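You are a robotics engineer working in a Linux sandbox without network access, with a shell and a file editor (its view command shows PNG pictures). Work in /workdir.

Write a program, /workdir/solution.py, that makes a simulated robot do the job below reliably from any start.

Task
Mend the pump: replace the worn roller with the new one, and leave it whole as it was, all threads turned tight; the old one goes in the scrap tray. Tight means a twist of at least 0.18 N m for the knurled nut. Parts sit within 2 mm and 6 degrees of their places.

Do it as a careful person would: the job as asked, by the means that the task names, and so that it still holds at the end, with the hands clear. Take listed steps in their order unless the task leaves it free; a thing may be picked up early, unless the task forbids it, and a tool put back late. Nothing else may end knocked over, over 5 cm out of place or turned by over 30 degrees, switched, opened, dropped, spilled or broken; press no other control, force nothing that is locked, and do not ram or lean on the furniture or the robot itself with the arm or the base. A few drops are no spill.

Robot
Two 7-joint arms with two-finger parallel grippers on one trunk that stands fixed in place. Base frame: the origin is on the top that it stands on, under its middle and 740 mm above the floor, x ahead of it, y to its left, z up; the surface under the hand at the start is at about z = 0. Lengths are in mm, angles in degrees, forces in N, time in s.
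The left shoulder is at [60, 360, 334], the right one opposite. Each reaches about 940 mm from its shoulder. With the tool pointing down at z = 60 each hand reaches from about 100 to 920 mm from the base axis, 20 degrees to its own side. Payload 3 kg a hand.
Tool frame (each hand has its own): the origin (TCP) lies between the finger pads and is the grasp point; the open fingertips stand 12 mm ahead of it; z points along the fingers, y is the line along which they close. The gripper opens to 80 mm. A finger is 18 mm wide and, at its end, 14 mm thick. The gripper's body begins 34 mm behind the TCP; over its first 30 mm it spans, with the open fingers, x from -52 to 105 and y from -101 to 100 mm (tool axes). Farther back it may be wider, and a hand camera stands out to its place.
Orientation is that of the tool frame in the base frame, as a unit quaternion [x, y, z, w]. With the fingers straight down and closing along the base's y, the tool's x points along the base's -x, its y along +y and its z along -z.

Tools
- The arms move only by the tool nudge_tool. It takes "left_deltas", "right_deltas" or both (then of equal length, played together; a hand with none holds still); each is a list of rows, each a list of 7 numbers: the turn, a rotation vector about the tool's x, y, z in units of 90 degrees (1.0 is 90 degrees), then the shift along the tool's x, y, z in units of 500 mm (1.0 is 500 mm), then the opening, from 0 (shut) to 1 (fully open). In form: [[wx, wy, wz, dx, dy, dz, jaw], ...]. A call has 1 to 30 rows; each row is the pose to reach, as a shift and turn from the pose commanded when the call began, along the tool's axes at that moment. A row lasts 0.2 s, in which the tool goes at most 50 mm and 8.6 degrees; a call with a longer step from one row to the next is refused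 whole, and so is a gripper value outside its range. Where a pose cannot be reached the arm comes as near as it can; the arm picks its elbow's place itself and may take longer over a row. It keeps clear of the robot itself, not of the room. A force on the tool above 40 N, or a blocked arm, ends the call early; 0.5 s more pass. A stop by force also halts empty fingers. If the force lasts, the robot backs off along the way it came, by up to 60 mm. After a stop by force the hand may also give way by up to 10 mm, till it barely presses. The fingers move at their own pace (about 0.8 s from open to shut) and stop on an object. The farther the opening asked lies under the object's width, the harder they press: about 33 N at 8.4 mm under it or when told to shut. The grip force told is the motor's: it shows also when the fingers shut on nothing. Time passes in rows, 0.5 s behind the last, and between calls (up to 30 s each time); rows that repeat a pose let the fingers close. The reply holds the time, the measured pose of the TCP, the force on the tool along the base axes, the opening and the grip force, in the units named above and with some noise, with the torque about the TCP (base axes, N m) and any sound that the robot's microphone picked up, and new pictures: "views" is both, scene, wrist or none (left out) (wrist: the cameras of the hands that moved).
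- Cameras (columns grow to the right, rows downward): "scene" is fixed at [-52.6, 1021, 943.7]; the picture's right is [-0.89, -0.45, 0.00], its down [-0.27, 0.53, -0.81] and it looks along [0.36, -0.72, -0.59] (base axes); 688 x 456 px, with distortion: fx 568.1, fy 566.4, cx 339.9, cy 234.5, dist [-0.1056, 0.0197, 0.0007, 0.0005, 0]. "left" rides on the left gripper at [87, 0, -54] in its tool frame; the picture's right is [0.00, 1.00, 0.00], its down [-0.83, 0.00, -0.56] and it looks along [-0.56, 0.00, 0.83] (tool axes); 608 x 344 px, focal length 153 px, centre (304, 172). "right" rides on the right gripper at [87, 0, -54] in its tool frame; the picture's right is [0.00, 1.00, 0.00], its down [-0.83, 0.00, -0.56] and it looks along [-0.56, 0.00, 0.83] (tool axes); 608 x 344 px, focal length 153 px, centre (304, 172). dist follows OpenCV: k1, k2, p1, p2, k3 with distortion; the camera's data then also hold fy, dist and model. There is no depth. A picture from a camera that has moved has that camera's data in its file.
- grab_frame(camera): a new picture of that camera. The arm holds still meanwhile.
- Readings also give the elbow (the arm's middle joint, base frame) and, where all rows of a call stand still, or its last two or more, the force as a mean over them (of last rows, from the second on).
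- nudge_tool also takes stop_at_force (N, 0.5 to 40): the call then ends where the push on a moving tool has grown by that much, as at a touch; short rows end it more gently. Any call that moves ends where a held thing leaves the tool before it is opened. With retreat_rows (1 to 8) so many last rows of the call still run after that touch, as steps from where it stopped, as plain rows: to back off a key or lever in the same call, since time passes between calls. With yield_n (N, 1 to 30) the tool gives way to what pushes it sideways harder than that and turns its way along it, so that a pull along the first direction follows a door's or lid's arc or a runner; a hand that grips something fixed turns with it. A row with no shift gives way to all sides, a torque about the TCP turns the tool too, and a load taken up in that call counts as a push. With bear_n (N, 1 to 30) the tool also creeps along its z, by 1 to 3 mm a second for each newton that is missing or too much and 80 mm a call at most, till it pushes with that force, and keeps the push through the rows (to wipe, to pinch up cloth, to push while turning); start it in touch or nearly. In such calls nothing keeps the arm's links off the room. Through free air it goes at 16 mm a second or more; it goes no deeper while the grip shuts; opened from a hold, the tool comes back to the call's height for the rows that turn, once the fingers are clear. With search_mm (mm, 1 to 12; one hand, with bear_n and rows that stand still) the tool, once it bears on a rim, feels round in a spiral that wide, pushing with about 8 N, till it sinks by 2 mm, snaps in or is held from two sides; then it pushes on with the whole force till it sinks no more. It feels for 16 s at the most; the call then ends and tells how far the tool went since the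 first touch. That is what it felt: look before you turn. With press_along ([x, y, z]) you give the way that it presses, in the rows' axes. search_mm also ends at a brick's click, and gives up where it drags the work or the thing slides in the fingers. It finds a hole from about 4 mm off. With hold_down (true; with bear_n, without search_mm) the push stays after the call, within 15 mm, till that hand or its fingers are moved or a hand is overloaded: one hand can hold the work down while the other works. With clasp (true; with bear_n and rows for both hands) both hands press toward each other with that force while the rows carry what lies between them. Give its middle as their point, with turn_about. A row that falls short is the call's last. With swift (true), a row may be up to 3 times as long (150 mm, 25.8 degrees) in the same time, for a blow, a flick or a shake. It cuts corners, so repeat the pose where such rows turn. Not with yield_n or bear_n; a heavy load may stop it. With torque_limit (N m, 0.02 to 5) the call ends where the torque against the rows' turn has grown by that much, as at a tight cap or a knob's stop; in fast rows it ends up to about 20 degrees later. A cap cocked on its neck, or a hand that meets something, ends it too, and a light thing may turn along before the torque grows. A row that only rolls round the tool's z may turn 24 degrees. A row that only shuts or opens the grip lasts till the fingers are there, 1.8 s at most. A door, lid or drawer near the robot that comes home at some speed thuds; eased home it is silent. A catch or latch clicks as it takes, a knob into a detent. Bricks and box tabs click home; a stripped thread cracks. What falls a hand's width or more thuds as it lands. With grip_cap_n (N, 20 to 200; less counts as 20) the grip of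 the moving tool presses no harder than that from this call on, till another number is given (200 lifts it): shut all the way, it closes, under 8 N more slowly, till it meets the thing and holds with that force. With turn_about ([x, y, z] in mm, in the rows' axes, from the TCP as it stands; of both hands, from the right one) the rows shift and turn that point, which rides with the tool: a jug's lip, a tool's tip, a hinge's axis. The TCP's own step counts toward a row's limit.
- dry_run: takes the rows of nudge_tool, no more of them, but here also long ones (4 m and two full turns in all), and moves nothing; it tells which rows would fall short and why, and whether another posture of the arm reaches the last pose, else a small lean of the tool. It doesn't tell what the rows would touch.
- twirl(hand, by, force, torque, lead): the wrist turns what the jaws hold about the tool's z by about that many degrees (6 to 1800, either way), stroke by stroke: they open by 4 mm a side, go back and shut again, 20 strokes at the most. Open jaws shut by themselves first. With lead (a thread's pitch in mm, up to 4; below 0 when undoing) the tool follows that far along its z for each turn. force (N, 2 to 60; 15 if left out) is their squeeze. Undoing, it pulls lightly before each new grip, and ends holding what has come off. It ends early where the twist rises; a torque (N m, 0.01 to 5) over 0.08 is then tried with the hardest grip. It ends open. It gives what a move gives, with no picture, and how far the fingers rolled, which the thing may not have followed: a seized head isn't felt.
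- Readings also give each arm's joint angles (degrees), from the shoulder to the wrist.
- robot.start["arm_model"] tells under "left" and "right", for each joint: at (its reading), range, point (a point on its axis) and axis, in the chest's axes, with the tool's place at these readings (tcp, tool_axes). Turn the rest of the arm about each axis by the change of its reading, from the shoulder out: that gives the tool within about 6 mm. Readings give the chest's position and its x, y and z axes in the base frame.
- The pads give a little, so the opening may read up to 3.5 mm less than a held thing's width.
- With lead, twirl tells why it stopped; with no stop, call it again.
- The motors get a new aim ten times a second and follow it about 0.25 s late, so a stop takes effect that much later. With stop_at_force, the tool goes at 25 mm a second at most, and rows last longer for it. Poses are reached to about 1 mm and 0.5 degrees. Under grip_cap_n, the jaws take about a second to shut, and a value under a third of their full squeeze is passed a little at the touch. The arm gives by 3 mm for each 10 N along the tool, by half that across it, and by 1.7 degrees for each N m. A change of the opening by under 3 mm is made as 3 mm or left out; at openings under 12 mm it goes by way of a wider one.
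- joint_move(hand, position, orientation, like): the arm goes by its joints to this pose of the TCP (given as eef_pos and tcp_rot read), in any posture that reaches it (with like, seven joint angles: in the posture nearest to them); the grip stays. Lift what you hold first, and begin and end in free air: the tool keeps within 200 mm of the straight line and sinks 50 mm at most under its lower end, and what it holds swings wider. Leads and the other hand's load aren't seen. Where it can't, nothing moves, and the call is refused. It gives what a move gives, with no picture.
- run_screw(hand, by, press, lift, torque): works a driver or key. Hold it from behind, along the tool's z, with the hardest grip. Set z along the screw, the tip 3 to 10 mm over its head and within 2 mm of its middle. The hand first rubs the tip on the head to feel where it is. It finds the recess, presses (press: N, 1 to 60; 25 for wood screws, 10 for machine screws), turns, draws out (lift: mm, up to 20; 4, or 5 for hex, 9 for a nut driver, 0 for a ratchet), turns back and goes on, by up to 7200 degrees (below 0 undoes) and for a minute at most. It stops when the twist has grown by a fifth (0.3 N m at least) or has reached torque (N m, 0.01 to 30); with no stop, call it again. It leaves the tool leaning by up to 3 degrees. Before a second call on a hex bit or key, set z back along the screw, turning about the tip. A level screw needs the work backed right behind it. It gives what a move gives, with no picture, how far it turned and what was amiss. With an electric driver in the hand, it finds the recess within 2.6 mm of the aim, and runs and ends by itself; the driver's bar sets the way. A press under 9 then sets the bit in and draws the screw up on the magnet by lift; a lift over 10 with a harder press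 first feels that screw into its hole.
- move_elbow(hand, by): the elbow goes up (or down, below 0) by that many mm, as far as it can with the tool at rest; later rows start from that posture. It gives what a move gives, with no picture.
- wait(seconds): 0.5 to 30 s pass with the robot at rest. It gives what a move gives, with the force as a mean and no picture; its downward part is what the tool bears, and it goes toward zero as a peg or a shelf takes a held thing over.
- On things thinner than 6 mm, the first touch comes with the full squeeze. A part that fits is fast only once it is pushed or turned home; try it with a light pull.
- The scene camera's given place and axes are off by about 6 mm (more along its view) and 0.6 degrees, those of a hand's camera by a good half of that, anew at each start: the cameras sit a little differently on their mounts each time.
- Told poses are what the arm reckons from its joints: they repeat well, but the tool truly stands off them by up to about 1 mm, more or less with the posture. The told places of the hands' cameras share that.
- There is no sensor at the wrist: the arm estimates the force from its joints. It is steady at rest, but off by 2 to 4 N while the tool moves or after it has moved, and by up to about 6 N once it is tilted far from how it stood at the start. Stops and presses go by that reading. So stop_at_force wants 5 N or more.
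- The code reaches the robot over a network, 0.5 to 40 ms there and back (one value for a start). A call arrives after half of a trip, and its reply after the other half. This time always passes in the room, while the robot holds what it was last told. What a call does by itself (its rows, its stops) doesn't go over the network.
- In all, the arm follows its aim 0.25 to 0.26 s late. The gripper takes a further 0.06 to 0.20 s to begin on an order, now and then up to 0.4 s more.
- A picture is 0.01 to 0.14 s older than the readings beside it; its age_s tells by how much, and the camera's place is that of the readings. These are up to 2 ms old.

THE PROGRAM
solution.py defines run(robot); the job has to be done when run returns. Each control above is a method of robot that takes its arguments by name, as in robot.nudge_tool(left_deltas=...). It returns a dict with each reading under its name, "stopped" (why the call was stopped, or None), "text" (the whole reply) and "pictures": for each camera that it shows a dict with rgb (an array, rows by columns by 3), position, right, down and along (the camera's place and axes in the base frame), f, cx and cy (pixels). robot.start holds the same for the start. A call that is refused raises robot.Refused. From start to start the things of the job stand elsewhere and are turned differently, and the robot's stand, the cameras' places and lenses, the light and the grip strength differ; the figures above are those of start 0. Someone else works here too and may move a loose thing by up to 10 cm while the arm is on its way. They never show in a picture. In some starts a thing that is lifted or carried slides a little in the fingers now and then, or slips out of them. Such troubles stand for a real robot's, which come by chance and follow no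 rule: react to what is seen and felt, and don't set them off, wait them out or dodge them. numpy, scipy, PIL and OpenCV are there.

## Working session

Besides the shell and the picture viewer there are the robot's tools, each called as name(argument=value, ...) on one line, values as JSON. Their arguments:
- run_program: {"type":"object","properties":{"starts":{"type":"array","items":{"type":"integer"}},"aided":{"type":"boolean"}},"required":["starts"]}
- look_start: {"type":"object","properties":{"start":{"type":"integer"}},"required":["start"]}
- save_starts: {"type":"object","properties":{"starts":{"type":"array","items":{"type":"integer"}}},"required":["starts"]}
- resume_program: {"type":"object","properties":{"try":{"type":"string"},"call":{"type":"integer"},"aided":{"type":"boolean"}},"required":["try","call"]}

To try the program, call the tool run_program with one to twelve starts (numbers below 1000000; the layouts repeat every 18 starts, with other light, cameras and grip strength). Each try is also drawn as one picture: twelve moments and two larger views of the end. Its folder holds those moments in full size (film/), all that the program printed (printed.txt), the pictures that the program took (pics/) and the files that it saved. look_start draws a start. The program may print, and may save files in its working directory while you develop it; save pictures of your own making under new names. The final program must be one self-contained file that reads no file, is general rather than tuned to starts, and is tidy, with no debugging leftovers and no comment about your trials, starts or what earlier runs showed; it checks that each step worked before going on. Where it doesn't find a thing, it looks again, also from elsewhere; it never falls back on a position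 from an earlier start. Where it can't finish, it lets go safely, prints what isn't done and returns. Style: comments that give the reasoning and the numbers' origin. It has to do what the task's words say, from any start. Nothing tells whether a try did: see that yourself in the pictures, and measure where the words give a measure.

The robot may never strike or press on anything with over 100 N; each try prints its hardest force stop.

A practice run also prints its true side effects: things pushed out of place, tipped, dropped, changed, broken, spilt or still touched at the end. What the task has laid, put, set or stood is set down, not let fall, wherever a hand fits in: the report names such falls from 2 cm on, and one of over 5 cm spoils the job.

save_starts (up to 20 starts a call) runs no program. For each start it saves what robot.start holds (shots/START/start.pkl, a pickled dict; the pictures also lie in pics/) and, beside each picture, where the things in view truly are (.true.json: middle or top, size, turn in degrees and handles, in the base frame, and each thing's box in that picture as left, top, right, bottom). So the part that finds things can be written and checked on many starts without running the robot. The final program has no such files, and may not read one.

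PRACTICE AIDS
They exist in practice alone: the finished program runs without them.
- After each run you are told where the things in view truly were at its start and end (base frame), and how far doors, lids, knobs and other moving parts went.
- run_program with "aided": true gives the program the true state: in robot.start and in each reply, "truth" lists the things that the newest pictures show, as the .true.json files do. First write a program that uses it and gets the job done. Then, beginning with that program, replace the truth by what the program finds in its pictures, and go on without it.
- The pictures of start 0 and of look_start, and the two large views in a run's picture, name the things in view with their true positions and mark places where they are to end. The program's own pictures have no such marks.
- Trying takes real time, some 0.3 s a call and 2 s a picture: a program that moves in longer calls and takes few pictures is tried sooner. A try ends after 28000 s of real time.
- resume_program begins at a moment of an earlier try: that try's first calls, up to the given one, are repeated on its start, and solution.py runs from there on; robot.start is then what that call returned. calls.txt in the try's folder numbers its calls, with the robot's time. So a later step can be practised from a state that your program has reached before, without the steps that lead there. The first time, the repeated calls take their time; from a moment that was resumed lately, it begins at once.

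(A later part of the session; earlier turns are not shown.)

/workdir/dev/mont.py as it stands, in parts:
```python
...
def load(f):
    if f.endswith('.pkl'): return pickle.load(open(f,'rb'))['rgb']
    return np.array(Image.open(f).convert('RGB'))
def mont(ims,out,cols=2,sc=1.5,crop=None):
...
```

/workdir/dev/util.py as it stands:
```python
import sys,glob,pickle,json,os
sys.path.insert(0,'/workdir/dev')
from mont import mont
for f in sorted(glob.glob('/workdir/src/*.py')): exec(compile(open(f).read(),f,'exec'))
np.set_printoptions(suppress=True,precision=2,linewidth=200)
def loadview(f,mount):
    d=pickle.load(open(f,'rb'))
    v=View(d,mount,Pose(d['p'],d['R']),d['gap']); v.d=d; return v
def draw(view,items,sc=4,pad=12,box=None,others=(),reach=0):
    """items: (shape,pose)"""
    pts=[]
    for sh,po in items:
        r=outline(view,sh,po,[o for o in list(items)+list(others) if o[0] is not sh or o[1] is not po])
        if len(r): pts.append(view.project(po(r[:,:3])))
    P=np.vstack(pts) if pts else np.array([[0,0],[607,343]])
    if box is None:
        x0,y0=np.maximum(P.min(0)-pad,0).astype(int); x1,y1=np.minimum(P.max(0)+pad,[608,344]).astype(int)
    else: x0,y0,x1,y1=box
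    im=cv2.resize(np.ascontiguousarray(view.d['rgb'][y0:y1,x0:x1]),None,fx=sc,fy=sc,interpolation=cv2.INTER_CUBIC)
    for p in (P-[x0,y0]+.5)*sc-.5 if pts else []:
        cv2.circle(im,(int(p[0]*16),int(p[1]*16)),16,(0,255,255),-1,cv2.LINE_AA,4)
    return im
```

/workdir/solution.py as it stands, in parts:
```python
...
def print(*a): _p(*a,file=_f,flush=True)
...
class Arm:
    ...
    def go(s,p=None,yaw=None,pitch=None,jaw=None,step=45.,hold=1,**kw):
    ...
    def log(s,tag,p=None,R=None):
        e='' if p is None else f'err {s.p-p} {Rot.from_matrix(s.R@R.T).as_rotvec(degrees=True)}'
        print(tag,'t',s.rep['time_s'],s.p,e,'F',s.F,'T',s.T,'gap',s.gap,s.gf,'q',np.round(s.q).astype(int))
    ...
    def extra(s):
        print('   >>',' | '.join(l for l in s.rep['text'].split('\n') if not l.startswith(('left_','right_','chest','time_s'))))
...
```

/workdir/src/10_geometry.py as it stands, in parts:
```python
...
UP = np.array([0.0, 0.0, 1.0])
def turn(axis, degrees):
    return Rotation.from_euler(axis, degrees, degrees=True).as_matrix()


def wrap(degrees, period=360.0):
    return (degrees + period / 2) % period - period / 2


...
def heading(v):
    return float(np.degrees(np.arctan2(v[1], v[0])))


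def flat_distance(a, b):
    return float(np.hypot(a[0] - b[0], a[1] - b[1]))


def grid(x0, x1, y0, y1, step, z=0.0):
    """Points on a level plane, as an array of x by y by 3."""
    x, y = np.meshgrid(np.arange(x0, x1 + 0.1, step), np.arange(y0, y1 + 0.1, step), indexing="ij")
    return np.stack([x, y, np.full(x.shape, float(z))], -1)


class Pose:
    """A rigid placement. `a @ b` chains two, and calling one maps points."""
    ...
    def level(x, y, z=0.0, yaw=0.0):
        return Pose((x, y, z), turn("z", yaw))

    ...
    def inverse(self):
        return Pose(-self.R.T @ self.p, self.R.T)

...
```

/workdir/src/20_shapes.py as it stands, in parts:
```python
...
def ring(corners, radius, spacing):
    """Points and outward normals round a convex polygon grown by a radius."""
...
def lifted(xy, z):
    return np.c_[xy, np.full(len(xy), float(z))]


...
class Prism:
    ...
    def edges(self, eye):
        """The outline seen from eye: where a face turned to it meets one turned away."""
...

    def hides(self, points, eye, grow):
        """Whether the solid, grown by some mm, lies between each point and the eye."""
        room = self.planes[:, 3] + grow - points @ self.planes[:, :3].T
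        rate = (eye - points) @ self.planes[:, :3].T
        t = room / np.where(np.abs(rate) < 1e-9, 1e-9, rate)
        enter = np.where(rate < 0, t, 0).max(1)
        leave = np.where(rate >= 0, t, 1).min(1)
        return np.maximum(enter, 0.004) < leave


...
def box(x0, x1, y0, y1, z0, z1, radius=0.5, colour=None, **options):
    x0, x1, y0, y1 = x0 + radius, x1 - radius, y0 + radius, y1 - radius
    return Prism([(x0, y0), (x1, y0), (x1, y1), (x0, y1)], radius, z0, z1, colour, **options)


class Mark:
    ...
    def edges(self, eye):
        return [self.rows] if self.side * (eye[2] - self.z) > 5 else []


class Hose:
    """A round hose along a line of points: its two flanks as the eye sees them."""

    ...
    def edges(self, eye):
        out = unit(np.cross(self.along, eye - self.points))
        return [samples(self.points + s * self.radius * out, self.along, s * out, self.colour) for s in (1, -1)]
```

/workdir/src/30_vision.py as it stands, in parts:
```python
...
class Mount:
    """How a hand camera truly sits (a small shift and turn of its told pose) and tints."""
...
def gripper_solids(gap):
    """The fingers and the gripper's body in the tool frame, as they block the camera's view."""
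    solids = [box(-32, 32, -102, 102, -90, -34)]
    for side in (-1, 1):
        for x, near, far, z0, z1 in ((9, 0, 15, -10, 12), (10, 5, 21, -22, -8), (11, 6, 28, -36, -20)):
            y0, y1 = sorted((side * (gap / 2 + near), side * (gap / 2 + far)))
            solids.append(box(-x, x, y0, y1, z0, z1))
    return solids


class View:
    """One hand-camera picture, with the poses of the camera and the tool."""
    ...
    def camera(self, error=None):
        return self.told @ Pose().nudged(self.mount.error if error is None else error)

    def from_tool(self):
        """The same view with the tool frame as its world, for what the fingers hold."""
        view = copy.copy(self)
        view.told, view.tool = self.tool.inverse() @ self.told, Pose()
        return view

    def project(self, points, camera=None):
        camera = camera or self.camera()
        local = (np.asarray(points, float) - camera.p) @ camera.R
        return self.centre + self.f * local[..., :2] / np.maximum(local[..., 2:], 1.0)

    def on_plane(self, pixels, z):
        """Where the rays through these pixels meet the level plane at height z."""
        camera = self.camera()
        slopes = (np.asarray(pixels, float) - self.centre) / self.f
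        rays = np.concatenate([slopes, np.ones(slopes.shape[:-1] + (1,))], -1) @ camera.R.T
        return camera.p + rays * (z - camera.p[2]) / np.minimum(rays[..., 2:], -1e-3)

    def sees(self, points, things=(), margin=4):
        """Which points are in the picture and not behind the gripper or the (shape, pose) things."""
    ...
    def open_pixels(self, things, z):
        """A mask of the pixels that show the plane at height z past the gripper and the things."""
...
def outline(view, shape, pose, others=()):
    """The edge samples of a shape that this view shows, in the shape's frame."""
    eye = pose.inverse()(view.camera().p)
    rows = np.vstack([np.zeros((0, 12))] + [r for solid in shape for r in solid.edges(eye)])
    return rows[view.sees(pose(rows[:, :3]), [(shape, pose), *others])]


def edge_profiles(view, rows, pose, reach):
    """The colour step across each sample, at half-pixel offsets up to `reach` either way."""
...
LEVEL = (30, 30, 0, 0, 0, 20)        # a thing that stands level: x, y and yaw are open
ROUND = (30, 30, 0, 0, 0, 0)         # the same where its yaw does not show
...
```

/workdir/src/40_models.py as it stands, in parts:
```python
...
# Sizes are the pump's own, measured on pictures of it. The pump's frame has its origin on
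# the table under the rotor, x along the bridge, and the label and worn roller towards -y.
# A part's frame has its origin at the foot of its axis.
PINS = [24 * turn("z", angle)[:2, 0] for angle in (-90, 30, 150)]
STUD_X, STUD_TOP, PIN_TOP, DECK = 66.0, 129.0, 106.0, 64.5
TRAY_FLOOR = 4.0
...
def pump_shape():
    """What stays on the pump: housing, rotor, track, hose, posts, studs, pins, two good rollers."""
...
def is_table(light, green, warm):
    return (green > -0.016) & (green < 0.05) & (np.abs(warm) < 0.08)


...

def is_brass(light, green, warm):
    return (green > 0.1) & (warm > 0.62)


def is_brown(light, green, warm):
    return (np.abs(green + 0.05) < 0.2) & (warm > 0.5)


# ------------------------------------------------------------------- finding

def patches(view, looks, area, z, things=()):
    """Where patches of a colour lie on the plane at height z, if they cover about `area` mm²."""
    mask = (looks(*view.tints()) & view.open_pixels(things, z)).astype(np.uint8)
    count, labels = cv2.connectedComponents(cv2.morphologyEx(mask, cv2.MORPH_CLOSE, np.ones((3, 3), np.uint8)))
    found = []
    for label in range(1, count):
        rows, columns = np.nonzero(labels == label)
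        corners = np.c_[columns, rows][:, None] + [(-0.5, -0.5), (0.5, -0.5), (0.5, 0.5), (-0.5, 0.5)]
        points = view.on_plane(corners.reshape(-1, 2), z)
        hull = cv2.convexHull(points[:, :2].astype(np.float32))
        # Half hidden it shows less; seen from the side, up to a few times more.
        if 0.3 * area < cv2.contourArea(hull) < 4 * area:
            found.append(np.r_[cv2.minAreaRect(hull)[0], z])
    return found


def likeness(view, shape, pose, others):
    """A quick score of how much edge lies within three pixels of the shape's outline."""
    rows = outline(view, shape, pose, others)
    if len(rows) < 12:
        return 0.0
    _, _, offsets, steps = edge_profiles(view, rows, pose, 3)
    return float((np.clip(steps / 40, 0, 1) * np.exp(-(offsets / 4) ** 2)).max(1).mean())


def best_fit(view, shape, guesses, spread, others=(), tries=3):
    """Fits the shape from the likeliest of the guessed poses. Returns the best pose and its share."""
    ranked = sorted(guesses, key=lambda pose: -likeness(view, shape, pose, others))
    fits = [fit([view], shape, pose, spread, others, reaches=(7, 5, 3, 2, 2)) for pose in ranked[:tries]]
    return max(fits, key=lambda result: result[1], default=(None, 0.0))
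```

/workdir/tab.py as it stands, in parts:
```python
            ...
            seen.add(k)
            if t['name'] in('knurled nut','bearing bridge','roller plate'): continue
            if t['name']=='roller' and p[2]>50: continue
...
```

```bash
cd /workdir; sed -E 's/ F \[.*gap [0-9.]+ [0-9.]+//' runs/010_start9/log.txt | cut -c1-190 | sed -n '4,75p'
```

```text
go t 7.2 [421.2 399.4 330.5] err [ 1.2 -0.6  0.5] [-0.07  0.15  0.23] q [  9 -34 -14 151  -9  63 -39]
go t 8.9 [400.  400.2 131. ] err [0.  0.2 0. ] [ 0.18 -0.19 -0.24] q [ 10 -10 -19 167  -9  23 -41]
go t 10.6 [369.8 401.1 130.1] err [-0.2  1.1 -0.9] [ 0.07 -0.15 -0.24] q [  7 -15 -18 172 -12  23 -40]
go t 11.9 [350.1 399.9 131.1] err [ 0.1 -0.1  0.1] [ 0.11 -0.04  0.23] q [ 29 -24 -49 173 -39  28 -22]
go t 13.3 [336.5 399.2 131.1] err [ 6.5 -0.8  0.1] [0.04 0.11 0.23] q [ 38 -33 -63 174 -56  37 -12]
   >> left hand out of reach, approached as far as the arm can: row 1 (row 1: the arm would meet the robot's body; short by 6.0 mm and 0.0 degrees) | left joints allow a turn about the tool'
go t 14.1 [336.5 399.3 131. ] err [26.5 -0.7  0. ] [0.04 0.11 0.23] q [ 38 -33 -63 174 -56  37 -12]
   >> left hand out of reach, approached as far as the arm can: row 1 (row 1: the arm would meet the robot's body; short by 27.0 mm and 0.0 degrees) | left joints allow a turn about the tool
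go t 14.8 [336.5 399.2 131. ] err [46.5 -0.8  0. ] [0.04 0.11 0.23] q [ 38 -33 -63 174 -56  37 -12]
   >> left hand out of reach, approached as far as the arm can: row 1 (row 1: the arm would meet the robot's body; short by 23.0 mm and 0.0 degrees) | left joints allow a turn about the tool
go t 15.5 [336.5 399.2 131. ] err [66.5 -0.8  0. ] [0.04 0.11 0.23] q [ 38 -33 -63 174 -56  37 -12]
   >> left hand out of reach, approached as far as the arm can: row 1 (row 1: the arm would meet the robot's body; short by 33.0 mm and 0.0 degrees) | left joints allow a turn about the tool
go t 16.2 [335.5 398.7 131.2] err [ 5.5 -1.3  0.2] [0.04 0.11 0.23] q [ 37 -34 -63 174 -56  37 -12]
   >> left hand out of reach, approached as far as the arm can: row 1 (row 1: the arm would meet the robot's body; short by 6.0 mm and 0.0 degrees) | left joints allow a turn about the tool'
go t 17.6 [335.2 399.6 130.9] err [ 5.2 -0.4 -0.1] [ -0.03   0.12 -67.81] q [ 38 -34 -64 174 -57  38  -9]
   >> left hand out of reach, approached as far as the arm can: row 1 (row 1: the arm would meet the robot's body; short by 0.0 mm and 5.0 degrees) | left joints allow a turn about the tool'
go t 18.3 [335.1 399.6 130.9] err [ 5.1 -0.4 -0.1] [ 0.11  0.06 80.85] q [ 38 -34 -64 174 -57  38 -10]
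   >> left hand out of reach, approached as far as the arm can: row 1 (row 1: the arm would meet the robot's body; short by 0.0 mm and 6.0 degrees) | left joints allow a turn about the tool'
go t 19.0 [335.1 399.7 130.8] err [ 5.1 -0.3 -0.2] [0.04 0.11 0.85] q [ 38 -34 -64 174 -57  38 -10]
   >> left hand out of reach, approached as far as the arm can: row 1 (row 1: the arm would meet the robot's body; short by 5.0 mm and 1.0 degrees) | left joints allow a turn about the tool'
go t 20.1 [420.3 400.2 132. ] err [0.3 0.2 1. ] [ 0.18 -0.19  0.01] q [ 62 -22 -78 160 -44  32 -16]
move_elbow t 21.2 [420.2 400.3 131.9]  q [ 54 -14 -67 162 -31  27 -25]
   >> left hand out of reach, approached as far as the arm can: row 1
go t 22.3 [399.7 400.6 180.1] err [-0.3  0.6  0.1] [0.   0.   0.01] q [ 40 -30 -54 164 -38  41 -20]
go t 23.4 [369.5 399.9 179.6] err [-0.5 -0.1 -0.4] [0.   0.   0.01] q [ 34 -36 -51 168 -41  44 -19]
go t 24.3 [350.6 399.5 180.2] err [ 0.6 -0.5  0.2] [-0.04 -0.11  0.01] q [ 30 -40 -49 172 -42  46 -19]
go t 25.2 [329.8 400.1 179.9] err [-0.2  0.1 -0.1] [-0.04 -0.11  0.01] q [ 33 -51 -56 174 -52  54 -13]
go t 25.9 [323.5 399.8 180.1] err [13.5 -0.2  0.1] [-0.04 -0.11  0.01] q [ 38 -60 -63 174 -60  63  -9]
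   >> left hand out of reach, approached as far as the arm can: row 1 (row 1: the arm would meet the robot's body; short by 14.0 mm and 0.0 degrees) | left joints allow a turn about the tool
go t 26.6 [323.5 399.8 180.1] err [33.5 -0.2  0.1] [0.   0.   0.01] q [ 38 -60 -63 174 -60  63  -9]
   >> left hand out of reach, approached as far as the arm can: row 1 (row 1: the arm would meet the robot's body; short by 34.0 mm and 0.0 degrees) | left joints allow a turn about the tool
go t 27.3 [323.5 399.8 180.1] err [53.5 -0.2  0.1] [0.   0.   0.01] q [ 38 -60 -63 174 -60  63  -9]
   >> left hand out of reach, approached as far as the arm can: row 1 (row 1: the arm would meet the robot's body; short by 27.0 mm and 0.0 degrees) | left joints allow a turn about the tool
go t 28.2 [329.2 400.3 180.1] err [-0.8  0.3  0.1] [0.   0.   0.01] q [ 39 -58 -63 173 -60  62  -8]
go t 30.9 [330.1 400.1 179.6] err [ 0.1  0.1 -0.4] [-0.03  0.11 -0.09] q [ 32 -50 -55 174 -51  53  56]
go t 36.1 [330.4 400.  179.5] err [ 0.4  0.  -0.5] [-0.02  0.26 -0.16] q [ 41 -60 -65 172 -61  64 -87]
go t 39.0 [330.4 399.8 180.1] err [ 0.4 -0.2  0.1] [-0.08 -0.22  0.23] q [ 33 -50 -56 174 -52  54 -13]
go t 40.1 [420.1 400.8 181. ] err [0.1 0.8 1. ] [-0.04 -0.11  0.23] q [ 54 -34 -67 159 -46  46 -14]
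move_elbow t 41.9 [421.1 399.7 180.8]  q [ 12 -17 -20 162 -10  34 -39]
   >> left hand out of reach, approached as far as the arm can: row 1
go t 43.2 [399.1 400.5  59.1] err [-0.9  0.5 -0.9] [-0.11  0.04 -0.39] q [ 14   8 -16 165  17   8 -59]
go t 44.1 [370.4 400.2  60.3] err [0.4 0.2 0.3] [-0.04 -0.11  0.12] q [ 14   5 -17 170  16   6 -59]
go t 45.0 [350.4 399.7  60.4] err [ 0.4 -0.3  0.4] [-0.15 -0.07  0.12] q [ 14   3 -17 173  16   4 -58]
go t 46.4 [330.  400.3  60.5] err [0.  0.3 0.5] [0.19 0.18 0.12] q [ 63   5 -56 173  48   6 -81]
go t 47.3 [309.6 399.9  60.5] err [-0.4 -0.1  0.5] [0.29 0.14 0.12] q [ 83   9 -71 174  68   9 -95]
go t 48.1 [295.1 399.8  59.6] err [ 5.1 -0.2 -0.4] [-0.15 -0.07  0.12] q [  98   24  -79  174   86   24 -106]
   >> left hand out of reach, approached as far as the arm can: row 1 (row 1: joint 4 at its end (1 is at the shoulder); short by 5.0 mm and 0.0 degrees) | left joints allow a turn about the
go t 48.8 [295.  400.   59.6] err [25.   0.  -0.4] [-0.11  0.04  0.01] q [  98   24  -79  174   86   24 -106]
   >> left hand out of reach, approached as far as the arm can: row 1 (row 1: joint 4 at its end (1 is at the shoulder); short by 25.0 mm and 0.0 degrees) | left joints allow a turn about th
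go t 49.7 [330.  400.4  60.1] err [0.  0.4 0.1] [-0.11  0.04  0.12] q [  91   27  -75  169   82   26 -103]
go t 52.4 [329.8 400.2  60.2] err [-0.2  0.2  0.2] [ 0.06 -0.22  0.02] q [ 94  32 -76 168  85  31 -34]
go t 57.6 [330.4 400.   60.6] err [0.4 0.  0.6] [-0.06  0.1   0.1 ] q [  86   18  -72  169   75   18 -180]
go t 60.5 [329.3 400.3  59.7] err [-0.7  0.3 -0.3] [0.   0.   0.01] q [  91   27  -75  169   82   27 -104]
go t 61.9 [420.5 399.6  60. ] err [ 0.5 -0.4  0. ] [ 0.    0.   -0.24] q [ 78  36 -68 155  74  34 -98]
move_elbow t 63.4 [420.2 399.7  60. ]  q [ 43  14 -39 159  40  13 -76]
   >> left hand out of reach, approached as far as the arm can: row 1
go t 66.1 [419.5 399.8 330.3] err [-0.5 -0.2  0.3] [-0.04 -0.11  0.12] q [ 37 -43 -39 150 -27  68 -23]
go t 69.7 [ 379.4 -199.7  199.1] err [-0.6  0.3 -0.9] [ 0.16 -0.01  0.02] q [ 76  26 -18 104  10  51 -46]
go t 71.2 [ 405.  -317.3  131.1] err [0.27 0.02 0.1 ] [ 0.16 -0.01  0.02] q [ 73  53 -15  68  14  60 -43]
go t 72.1 [ 414.1 -335.5  131.1] err [ 0.3  -0.36  0.1 ] [ 0.07 -0.09  0.02] q [ 71  59 -14  58  13  65 -42]
go t 73.0 [ 418.5 -344.   131.2] err [0.16 0.05 0.2 ] [ 0.16 -0.01  0.02] q [ 70  62 -14  52  13  68 -42]
go t 73.9 [ 423.4 -353.6  131.3] err [ 0.52 -0.63  0.3 ] [ 0.07 -0.09  0.02] q [ 69  67 -14  42  13  72 -41]
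go t 75.2 [ 426.1 -359.3  130.3] err [-1.31  2.58 -0.7 ] [-0.29  0.35  0.02] q [ 67  74 -12  28  13  78 -40]
go t 75.9 [ 426.  -359.4  130.6] err [-5.95 11.39 -0.4 ] [-0.29  0.35  0.02] q [ 67  74 -12  29  13  78 -40]
   >> left hand out of reach, approached as far as the arm can: row 1 (row 1: the arm is stretched; short by 15.0 mm and 0.0 degrees) | left joints allow a turn about the tool's z of: [170.0
go t 76.6 [ 426.  -359.4  130.6] err [-12.75  24.76  -0.4 ] [-0.29  0.35  0.02] q [ 67  74 -12  29  13  78 -40]
   >> left hand out of reach, approached as far as the arm can: row 1 (row 1: the arm is stretched; short by 28.0 mm and 0.0 degrees) | left joints allow a turn about the tool's z of: [170.0
go t 78.7 [ 379.8 -200.3  200.3] err [-0.2 -0.3  0.3] [ 0.15 -0.18 -0.23] q [ 85  28 -27 104  15  52 -49]
go t 80.0 [ 404.6 -317.2  179.5] err [-0.13  0.12 -0.5 ] [ 0.4  -0.12 -0.23] q [ 78  51 -23  67  19  66 -45]
go t 80.9 [ 413.6 -335.9  180.3] err [-0.2  -0.76  0.3 ] [ 0.31 -0.19 -0.14] q [ 75  57 -22  56  19  70 -44]
go t 81.8 [ 418.5 -343.5  180. ] err [0.16 0.55 0.  ] [-0.41 -0.05 -0.23] q [ 74  59 -21  52  19  72 -44]
go t 82.7 [ 423.  -351.8  179.5] err [ 0.12  1.17 -0.5 ] [-0.41 -0.05 -0.23] q [ 72  64 -21  43  19  75 -43]
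```

```bash
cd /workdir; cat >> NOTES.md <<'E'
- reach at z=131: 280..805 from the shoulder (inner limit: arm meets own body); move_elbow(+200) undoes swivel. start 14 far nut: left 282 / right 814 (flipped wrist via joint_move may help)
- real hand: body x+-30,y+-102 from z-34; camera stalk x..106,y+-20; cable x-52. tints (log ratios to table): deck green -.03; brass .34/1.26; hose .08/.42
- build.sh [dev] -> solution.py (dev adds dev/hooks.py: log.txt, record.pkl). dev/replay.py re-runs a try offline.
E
python3 - <<'E'
p='src/30_vision.py'; s=open(p).read()
s=s.replace("solids = [box(-32, 32, -102, 102, -90, -34)]","solids = [box(-18, 18, -102, 102, -90, -36)]")
open(p,'w').write(s)
p='src/40_models.py'; s=open(p).read()
s=s[:s.index('def is_brass')]+'''def is_brass(light, green, warm):
    return (green > 0.08) & (warm > 0.58)


def is_brown(light, green, warm):
    return (np.abs(green + 0.05) < 0.15) & (warm > 0.45)


def is_blue(light, green, warm):
    return warm < -0.25


# ------------------------------------------------------------------- finding

def patches(view, looks, area, z, things=(), alone=False):
    """Where patches of a colour lie on the plane at height z, if they cover about `area` mm².

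    With `alone`, only those that have mostly table round them.
    """
    tints, shown = view.tints(), view.open_pixels(things, z)
    mask = cv2.morphologyEx((looks(*tints) & shown).astype(np.uint8), cv2.MORPH_CLOSE, np.ones((3, 3)))
    table = is_table(*tints)
    count, labels, stats, _ = cv2.connectedComponentsWithStats(mask)
    found = []
    for label in np.flatnonzero(stats[1:, cv2.CC_STAT_AREA] >= 10) + 1:
        patch = (labels == label).astype(np.uint8)
        hull = cv2.convexHull(view.on_plane(cv2.findNonZero(patch)[:, 0], z)[:, :2].astype(np.float32))
        # Half hidden it shows less; seen from the side or with its shadow, a few times more.
        if not 0.25 * area < cv2.contourArea(hull) < 5 * area:
            continue
        border = (cv2.dilate(patch, np.ones((17, 17))) > cv2.dilate(patch, np.ones((5, 5)))) & shown
        if not alone or (table & border).sum() > 0.6 * border.sum():
            found.append(np.r_[cv2.minAreaRect(hull)[0], z])
    return found


def likeness(view, shape, pose, others):
    """A quick score of how much edge lies within three pixels of the shape's outline."""
    rows = outline(view, shape, pose, others)
    if len(rows) < 12:
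        return 0.0
    _, _, offsets, steps = edge_profiles(view, rows, pose, 3)
    return float((np.clip(steps / 40, 0, 1) * np.exp(-(offsets / 4) ** 2)).max(1).mean())


def best_fit(view, shape, guesses, spread, others=(), tries=3):
    """Fits the shape from the likeliest of the guessed poses. Returns the best pose and its share."""
    ranked = sorted(guesses, key=lambda pose: -likeness(view, shape, pose, others))
    fits = [fit([view], shape, pose, spread, others, reaches=(7, 5, 3, 2, 2)) for pose in ranked[:tries]]
    return max(fits, key=lambda result: result[1], default=(None, 0.0))


def shown_share(view, shape, pose, others=()):
    """How much of a shape's outline this view shows."""
    eye = pose.inverse()(view.camera().p)
    return len(outline(view, shape, pose, others)) / sum(len(r) for solid in shape for r in solid.edges(eye))
'''
open(p,'w').write(s)
E
cat > src/50_scene.py <<'E'


# ---------------------------------------------------------------- the things

class Thing:
    """Something on the table, and how it is recognised.

    `marks` lists its telltale patches: colour test, area in mm², and the patch's middle in the
    thing's frame. `period` is the turn after which it looks the same again (0: it is round).
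    `trust` is the share of its outline that has to be found.
    """

    def __init__(self, name, shape, marks, period, trust):
        self.name, self.shape, self.marks, self.period, self.trust = name, shape, marks, period, trust
        self.solids = shape()
        self.pose = None

    def follow(self, view, others, spread):
        """Refits it where it was last seen. Tells whether it is still there."""
        pose, share = fit([view], self.solids, self.pose, spread, others)
        if share >= self.trust:
            self.pose = pose
        return share >= self.trust

    def search(self, view, others, spread, alone=False):
        """Looks for it all over a view. Tells whether it was found."""
        results = []
        for looks, area, mark in self.marks:
            for point in patches(view, looks, area, mark[2], others, alone):
                turns = [turn("z", yaw) for yaw in range(0, self.period or 1, 8)]
                guesses = [Pose(point - R @ mark, R) for R in turns]
                results.append(best_fit(view, self.solids, guesses, spread, others))
        results = [r for r in results if r[1] >= self.trust and shown_share(view, self.solids, r[0], others) > 0.4]
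        if results:
            pose = max(results, key=lambda result: result[1])[0]
            # Of the turns that look alike, keep the one nearest to how it stood.
            if self.period and self.pose is not None:
                spin = self.pose.yaw - pose.yaw
                pose = pose @ Pose.level(0, 0, 0, spin - wrap(spin, self.period))
            self.pose = pose
        return bool(results)


class Part(Thing):
    """A loose part of the pump.

    It is held `grip` mm over its foot, where it is `width` wide, and taken with the fingers
    `opening` apart. `half` is half its footprint, across and along the line of closing.
    Its foot belongs at `seat` on the pump, and is threaded onto its pins or studs at `entry`.
    """

    def __init__(self, name, shape, marks, period, trust, grip, width, opening, half, seat, entry):
        super().__init__(name, shape, marks, period, trust)
        self.grip, self.width, self.opening, self.half = grip, width, opening, half
        self.seat, self.entry = Pose(seat), entry
        self.mounted = True
        self.held = None        # its pose in the tool frame while it is in the fingers

    @property
    def spread(self):
        return LEVEL if self.period else ROUND

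    def grasp(self, yaw=90.0):
        """The tool's pose in the part's frame. At 90 the fingers close along the part's x."""
        return hand_pose((0, 0, self.grip), yaw)


def make_parts():
    nuts = [Part(f"knurled nut {i + 1}", nut_shape, [(is_black, 550, (0, 0, 12))], 0, 0.55,
                 grip=14, width=25, opening=42, half=(13, 13), seat=(x, 0, 117), entry=STUD_TOP)
            for i, x in enumerate((-STUD_X, STUD_X))]
    bridge = Part("bridge", bridge_shape, [(is_brass, 600, (0, 0, 18))], 180, 0.55,
                  grip=22, width=27.5, opening=45, half=(15, 78), seat=(0, 0, 109), entry=STUD_TOP)
    plate = Part("roller plate", plate_shape, [(is_red, 2000, (0, 0, 5))], 120, 0.55,
                 grip=22, width=15, opening=32, half=(32, 32), seat=(0, 0, 102), entry=PIN_TOP)
    # The rollers are held at their very top: any lower, the gripper's body would meet the studs.
    roller = dict(grip=25, width=20.5, opening=35, half=(11, 11), seat=(*PINS[0], 76), entry=PIN_TOP)
    worn = Part("worn roller", worn_roller_shape, [(is_brown, 450, (0, 0, 15))], 0, 0.55, **roller)
    new = Part("new roller", roller_shape, [(is_white, 450, (0, 0, 18))], 0, 0.65, **roller)
    new.mounted = False
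    return nuts, bridge, plate, worn, new


# The pump stands level, but the arm's own errors make it seem a little raised or tilted.
STANDING = (30, 30, 1.5, 0.3, 0.3, 20)
CELL = 10
FLOOR = grid(0, 700, -600, 600, CELL)


class Scene:
    """Where everything is, and which of the table is free."""

    def __init__(self):
        self.nuts, self.bridge, self.plate, self.worn, self.new = make_parts()
        self.parts = [*self.nuts, self.bridge, self.plate, self.worn, self.new]
        self.pump = Thing("pump", pump_shape, [(is_brass, 600, (0, 0, 128)), (is_blue, 2500, (0, 28, 85))], 360, 0.6)
        self.tray = Thing("scrap tray", tray_shape, [(is_red, 10800, (0, 0, 20))], 180, 0.6)
        self.free = np.zeros(FLOOR.shape[:2], bool)
        self.set_mounted(self.worn, True)

    def set_mounted(self, part, mounted):
        """Notes that a part has come off the pump or gone onto it."""
        part.mounted = mounted
        self.pump.solids = pump_shape() + [s for p in self.parts if p.mounted for s in p.shape(*p.seat.p)]

    def standing(self):
        """The things that stand on the table by themselves, as far as they have been found."""
        loose = [part for part in self.parts if not part.mounted and part.held is None]
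        return [thing for thing in (self.pump, self.tray, *loose) if thing.pose is not None]

    def others(self, view, but=None):
        """The (shape, pose) of all that may hide a thing in a view. The open tray hides next to nothing."""
        things = [(t.solids, t.pose) for t in self.standing() if t not in (but, self.tray)]
        return things + [(p.solids, view.tool @ p.held) for p in self.parts if p.held is not None and p is not but]

    def track(self, thing, view):
        """Finds a thing in a view: where it was, or else wherever it has been moved to."""
        others = self.others(view, thing)
        spread = STANDING if thing is self.pump else LEVEL if thing.period else ROUND
        if thing.pose is not None and thing.follow(view, others, spread):
            return True
        return thing.search(view, others, spread, alone=thing is self.new)

    def update(self, view):
        """Keeps up with the two big things, as far as a view shows the place where they were."""
        seen = []
        for thing in (self.pump, self.tray):
            if thing.pose is None or shown_share(view, thing.solids, thing.pose, self.others(view, thing)) > 0.4:
                seen += [thing] if self.track(thing, view) else []
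        return seen

    def table_in(self, view):
        """Which floor cells a view shows at all, and which of them as bare table."""
        points = FLOOR.reshape(-1, 3)
        shown = view.sees(points, self.others(view))
        table = cv2.medianBlur(is_table(*view.tints()).astype(np.uint8), 5)
        columns, rows = np.round(view.project(points[shown])).astype(int).T
        bare = np.zeros(len(points), bool)
        bare[shown] = table[rows, columns] > 0
        return shown.reshape(self.free.shape), bare.reshape(self.free.shape)

    def map_table(self, view):
        """Adds what a view from high up shows as table, or as taken by a known thing, to the free cells."""
        known = self.table_in(view)[1].astype(np.uint8)
        for thing in self.standing():
            outlines = [thing.pose(lifted(s.xy, 0)) for s in thing.solids if s.planes is not None]
            cells = np.round((np.vstack(outlines) - FLOOR[0, 0])[:, 1::-1] / CELL).astype(np.int32)
            taken = cv2.fillConvexPoly(np.zeros_like(known), cv2.convexHull(cells), 1)
            known |= cv2.dilate(taken, np.ones((7, 7)))
        self.free |= cv2.morphologyEx(known, cv2.MORPH_OPEN, np.ones((3, 3))) > 0

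    def obstacles(self, but=None):
        """Points on top of everything that the hand has to keep off."""
        points = []
        for thing in self.standing():
            if thing is not but:
                points += [thing.pose(solid.rim()) for solid in thing.solids]
        # What was never seen as table is taken to rise steeply, more so than the leaning leaflet does.
        taken = cv2.morphologyEx((~self.free).astype(np.uint8), cv2.MORPH_OPEN, np.ones((3, 3)))
        depth = CELL * cv2.distanceTransform(taken, cv2.DIST_L2, 3)
        edge = (depth > 0) & (depth < 130)
        points.append(np.c_[FLOOR[edge][:, :2], 2.0 * depth[edge]])
        # The camera post and the arms' pedestals.
        for x, y, radius in ((0, 0, 50), (60, 360, 105), (60, -360, 105)):
            points += [lifted(ring([(x, y)], radius, 10)[0], z) for z in (60, 200)]
        return np.vstack(points)


def clearance(tool, opening, obstacles, load=None):
    """The least distance between the hand, come along its own z to this pose, and the obstacles.

    The hand is a few boxes (x0, x1, y0, y1, front) that reach back without end: fingertips,
    knuckles, body, cable, camera, wrist. Heights are known best, so room ahead counts threefold.
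    """
    half = opening / 2
    boxes = [(-10, 10, -half - 15, half + 15, 12), (-11, 11, -half - 28, half + 28, -10), (-30, 30, -102, 102, -34),
             (-52, 0, -40, 40, -45), (0, 106, -20, 20, -38), (-90, 90, -90, 90, -105)]
    if load is not None:
        boxes.append((-load.half[0], load.half[0], -load.half[1], load.half[1], load.grip))
    near = obstacles[np.abs(obstacles[:, :2] - tool.p[:2]).max(1) < 240]
    x, y, z = tool.inverse()(near).T
    return min(np.max([x0 - x, x - x1, y0 - y, y - y1, 3 * (z - front)], 0).min(initial=99.0)
               for x0, x1, y0, y1, front in boxes)
E
python3 - <<'E'
p='src/20_shapes.py'; s=open(p).read()
s=s.replace('''    def hides(self, points, eye, grow):''','''    def rim(self):
        return lifted(self.xy, self.z1)

    def hides(self, points, eye, grow):''')
s=s.replace('''        return [self.rows] if self.side * (eye[2] - self.z) > 5 else []
''','''        return [self.rows] if self.side * (eye[2] - self.z) > 5 else []

    def rim(self):
        return self.rows[:, :3]
''')
s=s.replace('''self.along, s * out, self.colour) for s in (1, -1)]
''','''self.along, s * out, self.colour) for s in (1, -1)]

    def rim(self):
        return self.points + self.radius * UP
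''')
open(p,'w').write(s)
p='src/10_geometry.py'; s=open(p).read()
s+='''

def hand_pose(point, yaw, pitch=0.0):
    """The tool pointing down. At yaw 0 its camera is on the robot's side; pitch 34 aims that straight down."""
    return Pose(point, turn("z", yaw) @ np.diag([-1.0, 1.0, -1.0]) @ turn("y", pitch))


def hand_yaw(tool):
    return heading(tool.R[:, 1]) - 90


def raised(pose, by):
    return Pose(pose.p + by * UP, pose.R)


def at_height(pose, z):
    return raised(pose, z - pose.p[2])


def angle_between(a, b):
    return float(np.degrees(Rotation.from_matrix(a.R.T @ b.R).magnitude()))
'''
open(p,'w').write(s)
E
cat > src/60_arm.py <<'E'


# ---------------------------------------------------------------------- arms

class Trouble(Exception):
    """A step could not be done."""


class Slipped(Trouble):
    """The part in the fingers is gone."""


# With the tool pointing down, an arm works from 280 to 805 mm off its shoulder. The last joint
# turns 164 degrees either way from its middle at -45; plans leave some of that unused.
NEAR, FAR = 280.0, 805.0
ROLL_MIDDLE, ROLL_RANGE = -45.0, 135.0
SQUEEZE = 50.0      # N; the parts are all metal or solid plastic


class Arm:
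    """One arm: its latest readings, and moves to poses of the base frame."""

    def __init__(self, robot, side):
        self.robot, self.side = robot, side
        self.sign = 1 if side == "left" else -1
        self.shoulder = np.array([60.0, 360.0 * self.sign, 0.0])
        self.mount = Mount()
        self.load = None
        self.read(robot.start)
        self.opening = min(self.gap, 80.0)

    def read(self, reply):
        side = self.side
        self.pose = Pose(reply[f"{side}_eef_pos"], Rotation.from_quat(reply[f"{side}_tcp_rot"]).as_matrix())
        self.gap = reply[f"{side}_finger_gap"]
        self.joints = reply[f"{side}_joint angles"]

    def call(self, tool, **arguments):
        reply = getattr(self.robot, tool)(**arguments)
        self.read(reply)
        if self.load is not None and ("left the tool" in (reply["stopped"] or "") or not self.holds(self.load)):
            raise Slipped(f"the {self.load.name} slipped out of the fingers")
        return reply

    def holds(self, part):
        # The pads give by up to 3.5 mm.
        return -4.5 < self.gap - part.width < 3

    def look(self):
        picture = self.robot.grab_frame(camera=self.side)["pictures"][self.side]
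        return View(picture, self.mount, self.pose, self.gap)

    def polar(self, point):
        return heading(point - self.shoulder), flat_distance(point, self.shoulder)

    def margin(self, point):
        """How far inside the arm's reach a point lies."""
        radius = self.polar(point)[1]
        return min(radius - NEAR, FAR - radius)

    def within_reach(self, point, margin=30):
        azimuth, radius = self.polar(point)
        return self.shoulder + turn("z", azimuth) @ (np.clip(radius, NEAR + margin, FAR - margin), 0, point[2])

    def roll(self, tool):
        """How far from its middle the last joint would stand with the tool at this pose."""
        return wrap(self.sign * (hand_yaw(tool) - self.polar(tool.p)[0]) - ROLL_MIDDLE)

    def easy_yaw(self, point):
        return self.polar(point)[0] + self.sign * ROLL_MIDDLE

    def path(self, goal, step):
        """Poses up to the goal: round the shoulder, and turning the way that the last joint allows."""
        start = self.pose
        (azimuth, radius), (last_azimuth, last_radius) = self.polar(start.p), self.polar(goal.p)
        swing, stretch, rise = last_azimuth - azimuth, last_radius - radius, goal.p[2] - start.p[2]
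        spin = wrap(hand_yaw(goal) - hand_yaw(start))
        roll = self.joints[6] - ROLL_MIDDLE + self.sign * (spin - swing)
        spin += self.sign * (wrap(roll) - roll)
        lean = Rotation.from_matrix(start.R.T @ turn("z", -spin) @ goal.R).as_rotvec()
        length = np.linalg.norm([np.radians(swing) * max(radius, last_radius), stretch, rise])
        count = int(max(length / step, (abs(spin) + np.degrees(np.linalg.norm(lean))) / 8)) + 1
        return [Pose(self.shoulder + turn("z", azimuth + t * swing) @ (radius + t * stretch, 0, start.p[2] + t * rise),
                     turn("z", t * spin) @ start.R @ Rotation.from_rotvec(t * lean).as_matrix())
                for t in np.arange(1, count + 1) / count]

    def play(self, poses, **options):
        """Runs through the poses, from the measured one on. Tells whether a force stopped it."""
        base = self.pose
        for first in range(0, len(poses), 20):
            steps = [base.inverse() @ pose for pose in poses[first:first + 20]]
            rows = [[*Rotation.from_matrix(s.R).as_rotvec(degrees=True) / 90, *s.p / 500, self.opening / 80]
                    for s in steps]
            rows = {f"{self.side}_deltas": np.array(rows).tolist()}
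            reply = self.call("nudge_tool", views="none", **rows, **options)
            if reply["stopped"]:
                return True
            if "out of reach" in reply["text"]:
                break
            base = base @ steps[-1]
        return False

    def is_at(self, goal, mm, degrees):
        return np.linalg.norm(self.pose.p - goal.p) < mm and angle_between(self.pose, goal) < degrees

    def move(self, goal, step=45.0):
        """A move through free air."""
        for _ in range(3):
            if self.play(self.path(goal, step) + [goal]):
                raise Trouble(f"the {self.side} hand met something on its way")
            if self.is_at(goal, 6, 3):
                return
            self.lift_elbow()
        raise Trouble(f"the {self.side} arm does not reach {np.round(goal.p)}")

    def settle(self, goal):
        """Takes out the last millimetre by which the arm misses a pose."""
        for _ in range(3):
            if self.is_at(goal, 0.3, 0.3):
                return
            self.play([goal, goal])

    def feel(self, goal, step=5.0, force=8.0):
        """A slow move that ends at a touch. Tells whether there was one."""
        return self.play(self.path(goal, step), stop_at_force=force)

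    def lift_elbow(self):
        """Long turns of the wrist swing the elbow aside; this brings it back up."""
        self.call("move_elbow", hand=self.side, by=300)

    def set_fingers(self, opening):
        self.load, self.opening = None, opening
        self.play([self.pose] * 2, grip_cap_n=SQUEEZE)
E
cat > src/70_job.py <<'E'


# ------------------------------------------------------------------- the job

HOVER = 180.0       # a part hangs up to 25 mm under the TCP, and the nuts' tops are at 135
HIGH = 330.0        # the leaflet is 265 tall
TIGHT = 0.3         # N m, well over the 0.18 asked for
PITCH = 1.0         # mm, the studs' thread
# Places to look down from, for the left arm; the right one takes their mirror images.
LOOKOUTS = ((420, 200), (420, -130), (330, 40), (430, 420), (300, -250))


class Job:
    def __init__(self, robot):
        self.arms = [Arm(robot, "left"), Arm(robot, "right")]
        self.arm = self.arms[0]
        self.scene = Scene()

    # -------------------------------------------------------- getting about

    def travel(self, goal):
        """Goes up, across over everything, and down to a pose that is itself in free air."""
        arm = self.arm
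        if arm.pose.p[2] < HOVER - 5:
            arm.move(at_height(arm.pose, HOVER), step=25)
        height = max(arm.pose.p[2], goal.p[2])
        if height > HOVER + 60 and flat_distance(arm.pose.p, goal.p) > 100:
            arm.move(at_height(arm.pose, height))
            arm.move(at_height(goal, height))
        arm.move(goal)

    def park(self, arm):
        """Out of the way, high on its own side."""
        arm.move(at_height(arm.pose, max(arm.pose.p[2], 380)))
        arm.move(hand_pose((250, 720 * arm.sign, 420), 45 * arm.sign))

    def observe(self):
        view = self.arm.look()
        return view, self.scene.update(view)

    def lookouts(self):
        """Yields views of the table from high up, one place after another."""
        for x, y in LOOKOUTS:
            self.travel(hand_pose((x, y * self.arm.sign, HIGH), 0, 34))
            view = self.arm.look()
            view.tints()
            self.scene.update(view)
            yield view

    def survey(self):
        """Finds pump, tray and new roller, and maps the free table from at least three places."""
        scene = self.scene
        self.park(self.arms[1])
        views = []
        for view in self.lookouts():
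            views.append(view)
            scene.track(scene.new, view)
            missing = [thing.name for thing in (scene.pump, scene.tray, scene.new) if thing.pose is None]
            if len(views) >= 3 and not missing:
                break
        else:
            raise Trouble("not found: " + ", ".join(missing))
        for view in views:
            scene.map_table(view)

    def choose_arm(self, *points, keep=15.0):
        """Goes on with the present arm if it has that margin at all points, else with the better one."""
        def margin(arm):
            return min(arm.margin(point) for point in points)

        best = max(self.arms, key=margin)
        if margin(self.arm) < keep and best is not self.arm:
            self.park(self.arm)
            self.arm = best
            self.scene.map_table(next(self.lookouts()))
        if not self.arm.mount.known:
            self.calibrate()

    def calibrate(self):
        """Finds how the hand camera truly sits, from five views round the pump."""
        arm, pump = self.arm, self.scene.pump
        for _ in range(3):
            views = []
            for z, spin in ((260, 90), (170, 90), (170, 30), (170, -30), (170, -90)):
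                point = arm.within_reach(pump.pose.p + z * UP)
                self.travel(hand_pose(point, arm.easy_yaw(point) + spin))
                views.append(self.observe()[0])
            pose, share = fit(views, pump.solids, at_height(pump.pose, 0), STANDING, (), (8, 6, 4, 3, 2, 2), arm.mount)
            if share > 0.7:
                pump.pose, arm.mount.known = pose, True
                return
            arm.mount.error[:] = 0
            self.find(pump)
        raise Trouble("the views of the pump do not agree")

    def find(self, thing):
        """Looks for a thing that is not where it was, from high up."""
        if not any(self.scene.track(thing, view) for view in self.lookouts()):
            raise Trouble(f"the {thing.name} is nowhere to be seen")

    def hover(self, thing, plan):
        """Goes over the pose that `plan` gives for a thing, until a view from there finds it in place."""
        for _ in range(6):
            goal = plan()
            self.travel(at_height(goal, HOVER))
            view, seen = self.observe()
            if thing not in seen and not self.scene.track(thing, view):
                self.find(thing)
            elif flat_distance(plan().p, goal.p) < 8 and angle_between(plan(), goal) < 20:
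                return view
        raise Trouble(f"the {thing.name} does not stay in one place")

    # ------------------------------------------------------- taking hold

    def place_of(self, part):
        return self.scene.pump.pose @ part.seat

    def turns_at_pump(self, part):
        """The hand's yaws on a part, in its own frame, that the wrist can take at the part's place."""
        yaws = np.arange(90, 450, part.period or 180)
        rolls = [abs(self.arm.roll(self.place_of(part) @ part.grasp(yaw))) for yaw in yaws]
        return [yaw for roll, yaw in sorted(zip(rolls, yaws)) if roll < ROLL_RANGE]

    def close_on(self, part, grasp):
        """Comes down round a part and shuts the fingers. Tells whether it is held."""
        arm = self.arm
        arm.settle(at_height(grasp, arm.pose.p[2]))
        if not arm.feel(grasp):
            arm.settle(grasp)
            arm.set_fingers(0)
            if arm.holds(part):
                return True
            arm.set_fingers(part.opening)
        arm.move(raised(arm.pose, 40), step=15)
        return False

    def note_held(self, part, pose):
        self.arm.load, part.held = part, self.arm.pose.inverse() @ pose
        self.scene.set_mounted(part, False)

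    def take_off(self, part):
        """Takes a part from its place on the pump and draws it off its pins or studs."""
        arm = self.arm
        for _ in range(3):
            arm.set_fingers(part.opening)
            yaw = self.turns_at_pump(part)[0]
            self.hover(self.scene.pump, lambda: self.place_of(part) @ part.grasp(yaw))
            if self.close_on(part, self.place_of(part) @ part.grasp(yaw)):
                self.note_held(part, self.place_of(part) @ Pose.level(0, 0, 0, 0 if part.period else yaw - 90))
                if arm.feel(at_height(arm.pose, part.entry + part.grip + 5), force=30):
                    raise Trouble(f"the {part.name} sticks on the pump")
                return
        raise Trouble(f"the {part.name} could not be gripped")

    def plan_grasp(self, part):
        """The best pose to take a part standing on the table: room for the hand, and an easy wrist."""
        obstacles, fitting = self.scene.obstacles(part), self.turns_at_pump(part)

        def merit(yaw):
            tool = part.pose @ part.grasp(yaw)
            roll = abs(self.arm.roll(tool))
            return (min(clearance(tool, part.opening, obstacles), 25) - roll / 20 - 99 * (roll > ROLL_RANGE)
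                    - 10 * (part.period and yaw not in fitting))

        return part.pose @ part.grasp(max(np.arange(90, 450, part.period or 15), key=merit))

    def pick_up(self, part):
        """Takes a part that stands on the table."""
        arm = self.arm
        for _ in range(4):
            arm.set_fingers(part.opening)
            self.hover(part, lambda: self.plan_grasp(part))
            grasp = self.plan_grasp(part)
            arm.move(at_height(grasp, HOVER))
            # A last look with the fingertips just over it.
            before = part.pose
            if arm.feel(raised(grasp, 40), step=10) or not self.scene.track(part, arm.look()):
                continue
            if flat_distance(part.pose.p, before.p) > 8:
                continue
            grasp = part.pose @ before.inverse() @ grasp
            if self.close_on(part, grasp):
                self.note_held(part, part.pose if part.period else grasp @ part.grasp().inverse())
                arm.move(raised(arm.pose, 30), step=10)
                return
        raise Trouble(f"the {part.name} could not be picked up")

    def measure_hold(self, part, view):
        """Finds how the part sits in the fingers. The pads fix its y; it may slide or swing between them."""
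        pose, share = fit([view.from_tool()], part.solids, part.held, (2, 0.3, 1, 0.5, 2, 4 if part.period else 0))
        if share >= part.trust:
            part.held = pose
        return share >= part.trust

    # ------------------------------------------------------ putting down

    def free_spot(self, part, near, avoid):
        """The tool's pose at the nearest place on the table with room for the part and the hand."""
        arm, obstacles = self.arm, self.scene.obstacles(part)
        points = FLOOR[::2, ::2][self.scene.free[::2, ::2]]
        points = [p for p in points if arm.margin(p) > 50 and all(flat_distance(p, a) > 60 for a in avoid)]
        back = self.scene.pump.pose.inverse(), self.scene.tray.pose.inverse()
        best, most = None, 5.0
        for point in sorted(points, key=lambda p: flat_distance(p, near)):
            if any(np.all(np.abs(b(point)[:2]) < half) for b, half in zip(back, ((130, 100), (90, 75)))):
                continue
            for spin in (0, 30, -30, 60, -60, 90, -90):
                tool = hand_pose(point + part.grip * UP, arm.easy_yaw(point) + spin)
                room = clearance(tool, part.opening, obstacles, part)
                if room > 30:
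                    return tool
                if room > most:
                    best, most = tool, room
        if best is None:
            raise Trouble(f"no room on the table for the {part.name}")
        return best

    def lay_down(self, part, place):
        """Lowers the held part onto a place until it bears, and lets go."""
        arm = self.arm
        goal = place @ part.held.inverse()
        arm.move(at_height(goal, HOVER))
        if arm.feel(raised(goal, 12), step=10) or not arm.feel(raised(goal, -15), step=2, force=6):
            arm.move(raised(arm.pose, 30), step=15)
            return False
        self.release(part)
        part.pose = place
        return True

    def release(self, part):
        self.arm.set_fingers(part.opening)
        part.held = None
        self.arm.move(raised(self.arm.pose, 35), step=12)

    def set_aside(self, part):
        """Stands the held part on a free piece of table."""
        scene, avoid = self.scene, []
        for _ in range(6):
            spot = self.free_spot(part, self.place_of(part).p, avoid)
            self.travel(at_height(spot, HOVER))
            view, _ = self.observe()
            self.measure_hold(part, view)
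            # Someone may have put something there since the table was mapped.
            shown, bare = scene.table_in(view)
            under = (np.abs(spot.inverse()(FLOOR)[..., :2]) < np.add(part.half, (15, 30))).all(2)
            clear = (under & shown & ~bare).sum() <= 2
            if clear and clearance(spot, part.opening, scene.obstacles(part), part) > 5:
                hold = part.grasp(90 - wrap(90 - hand_yaw(part.held.inverse()), part.period or 1e-9))
                place = spot @ (hold if part.period else part.grasp()).inverse()
                if self.lay_down(part, place):
                    return
            avoid.append(spot.p)
        raise Trouble(f"the {part.name} could not be set down")

    def plan_scrap(self, part):
        """The tool's pose for standing a roller in the tray: near its middle, with room for the hand."""
        arm, obstacles = self.arm, self.scene.obstacles(part)
        tools = [hand_pose(point, arm.easy_yaw(point) + spin)
                 for point in self.scene.tray.pose(grid(-20, 20, -8, 8, 4, TRAY_FLOOR + part.grip)[::5, ::2].reshape(-1, 3))
                 for spin in range(-120, 121, 15)]
        return max(tools, key=lambda tool: min(clearance(tool, part.opening, obstacles), 14) + min(arm.margin(tool.p), 10)
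                   - flat_distance(tool.p, self.scene.tray.pose.p) / 10 - abs(arm.roll(tool)) / 50)

    def scrap(self, part):
        for _ in range(3):
            view = self.hover(self.scene.tray, lambda: self.plan_scrap(part))
            self.measure_hold(part, view)
            if self.lay_down(part, self.plan_scrap(part) @ part.grasp().inverse()):
                return
        raise Trouble(f"the {part.name} could not be stood in the tray")

    # ----------------------------------------------------------- fitting

    def plan_fit(self, part):
        """The tool's pose with the held part at its place; turned as it was, if the wrist allows."""
        spins = range(0, 360, part.period or (30 if part in self.scene.nuts else 180))
        tools = [self.place_of(part) @ Pose.level(0, 0, 0, spin) @ part.held.inverse() for spin in spins]
        if part.period and abs(self.arm.roll(tools[0])) < ROLL_RANGE + 10:
            return tools[0]
        return min(tools, key=lambda tool: abs(self.arm.roll(tool)))

    def put_on(self, part, depth):
        """Threads the held part onto its pins or studs, till its foot is at least `depth` mm under their tips."""
        arm = self.arm
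        for attempt in range(4):
            view = self.hover(self.scene.pump, lambda: self.plan_fit(part))
            self.measure_hold(part, view)
            goal = self.plan_fit(part)
            entry = raised(goal, part.entry - part.seat.p[2])
            arm.move(raised(entry, 6), step=15)
            arm.settle(raised(entry, 6))
            arm.feel(raised(goal, -4), step=2)
            if arm.pose.p[2] > entry.p[2] - depth and attempt:
                arm.play([arm.pose] * 3, bear_n=10, search_mm=4)
            if arm.pose.p[2] <= entry.p[2] - depth:
                self.release(part)
                self.scene.set_mounted(part, True)
                return
            arm.feel(raised(arm.pose, entry.p[2] + 8 - arm.pose.p[2]), force=30)
        raise Trouble(f"the {part.name} does not go onto the pump")

    def height_error(self, part):
        """How far over its place a mounted part sits, as a view from above shows it."""
        scene = self.scene
        yaw = self.turns_at_pump(part)[0]
        view = self.hover(scene.pump, lambda: self.place_of(part) @ part.grasp(yaw))
        scene.set_mounted(part, False)
        others = [(scene.pump.solids, scene.pump.pose)]
        scene.set_mounted(part, True)
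        guesses = [raised(self.place_of(part), z) for z in (0, 3, 6)]
        pose, share = best_fit(view, part.solids, guesses, (0.2, 0.2, 10, 0, 0, 0), others)
        return pose.p[2] - self.place_of(part).p[2], share

    # -------------------------------------------------------------- nuts

    def nut_grasp(self, nut, spin, lift=0.0):
        point = self.place_of(nut).p + (nut.grip + lift) * UP
        return hand_pose(point, self.arm.easy_yaw(point) + spin)

    def unscrew(self, nut):
        """Undoes a nut and ends holding it."""
        arm = self.arm
        arm.set_fingers(nut.opening)
        self.hover(self.scene.pump, lambda: self.nut_grasp(nut, -60))
        if not self.close_on(nut, self.nut_grasp(nut, -60)):
            raise Trouble(f"{nut.name} could not be gripped")
        for _ in range(6):
            reply = arm.call("twirl", hand=arm.side, by=-1800, force=30, lead=-PITCH)
            if "still held" in reply["text"]:
                arm.set_fingers(0)
                self.note_held(nut, arm.pose @ nut.grasp().inverse())
                arm.feel(hand_pose((*arm.pose.p[:2], STUD_TOP + nut.grip + 8), hand_yaw(arm.pose)), force=30)
                arm.move(at_height(arm.pose, HOVER), step=15)
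                arm.lift_elbow()
                return
        raise Trouble(f"{nut.name} does not come off")

    def tighten(self, nut):
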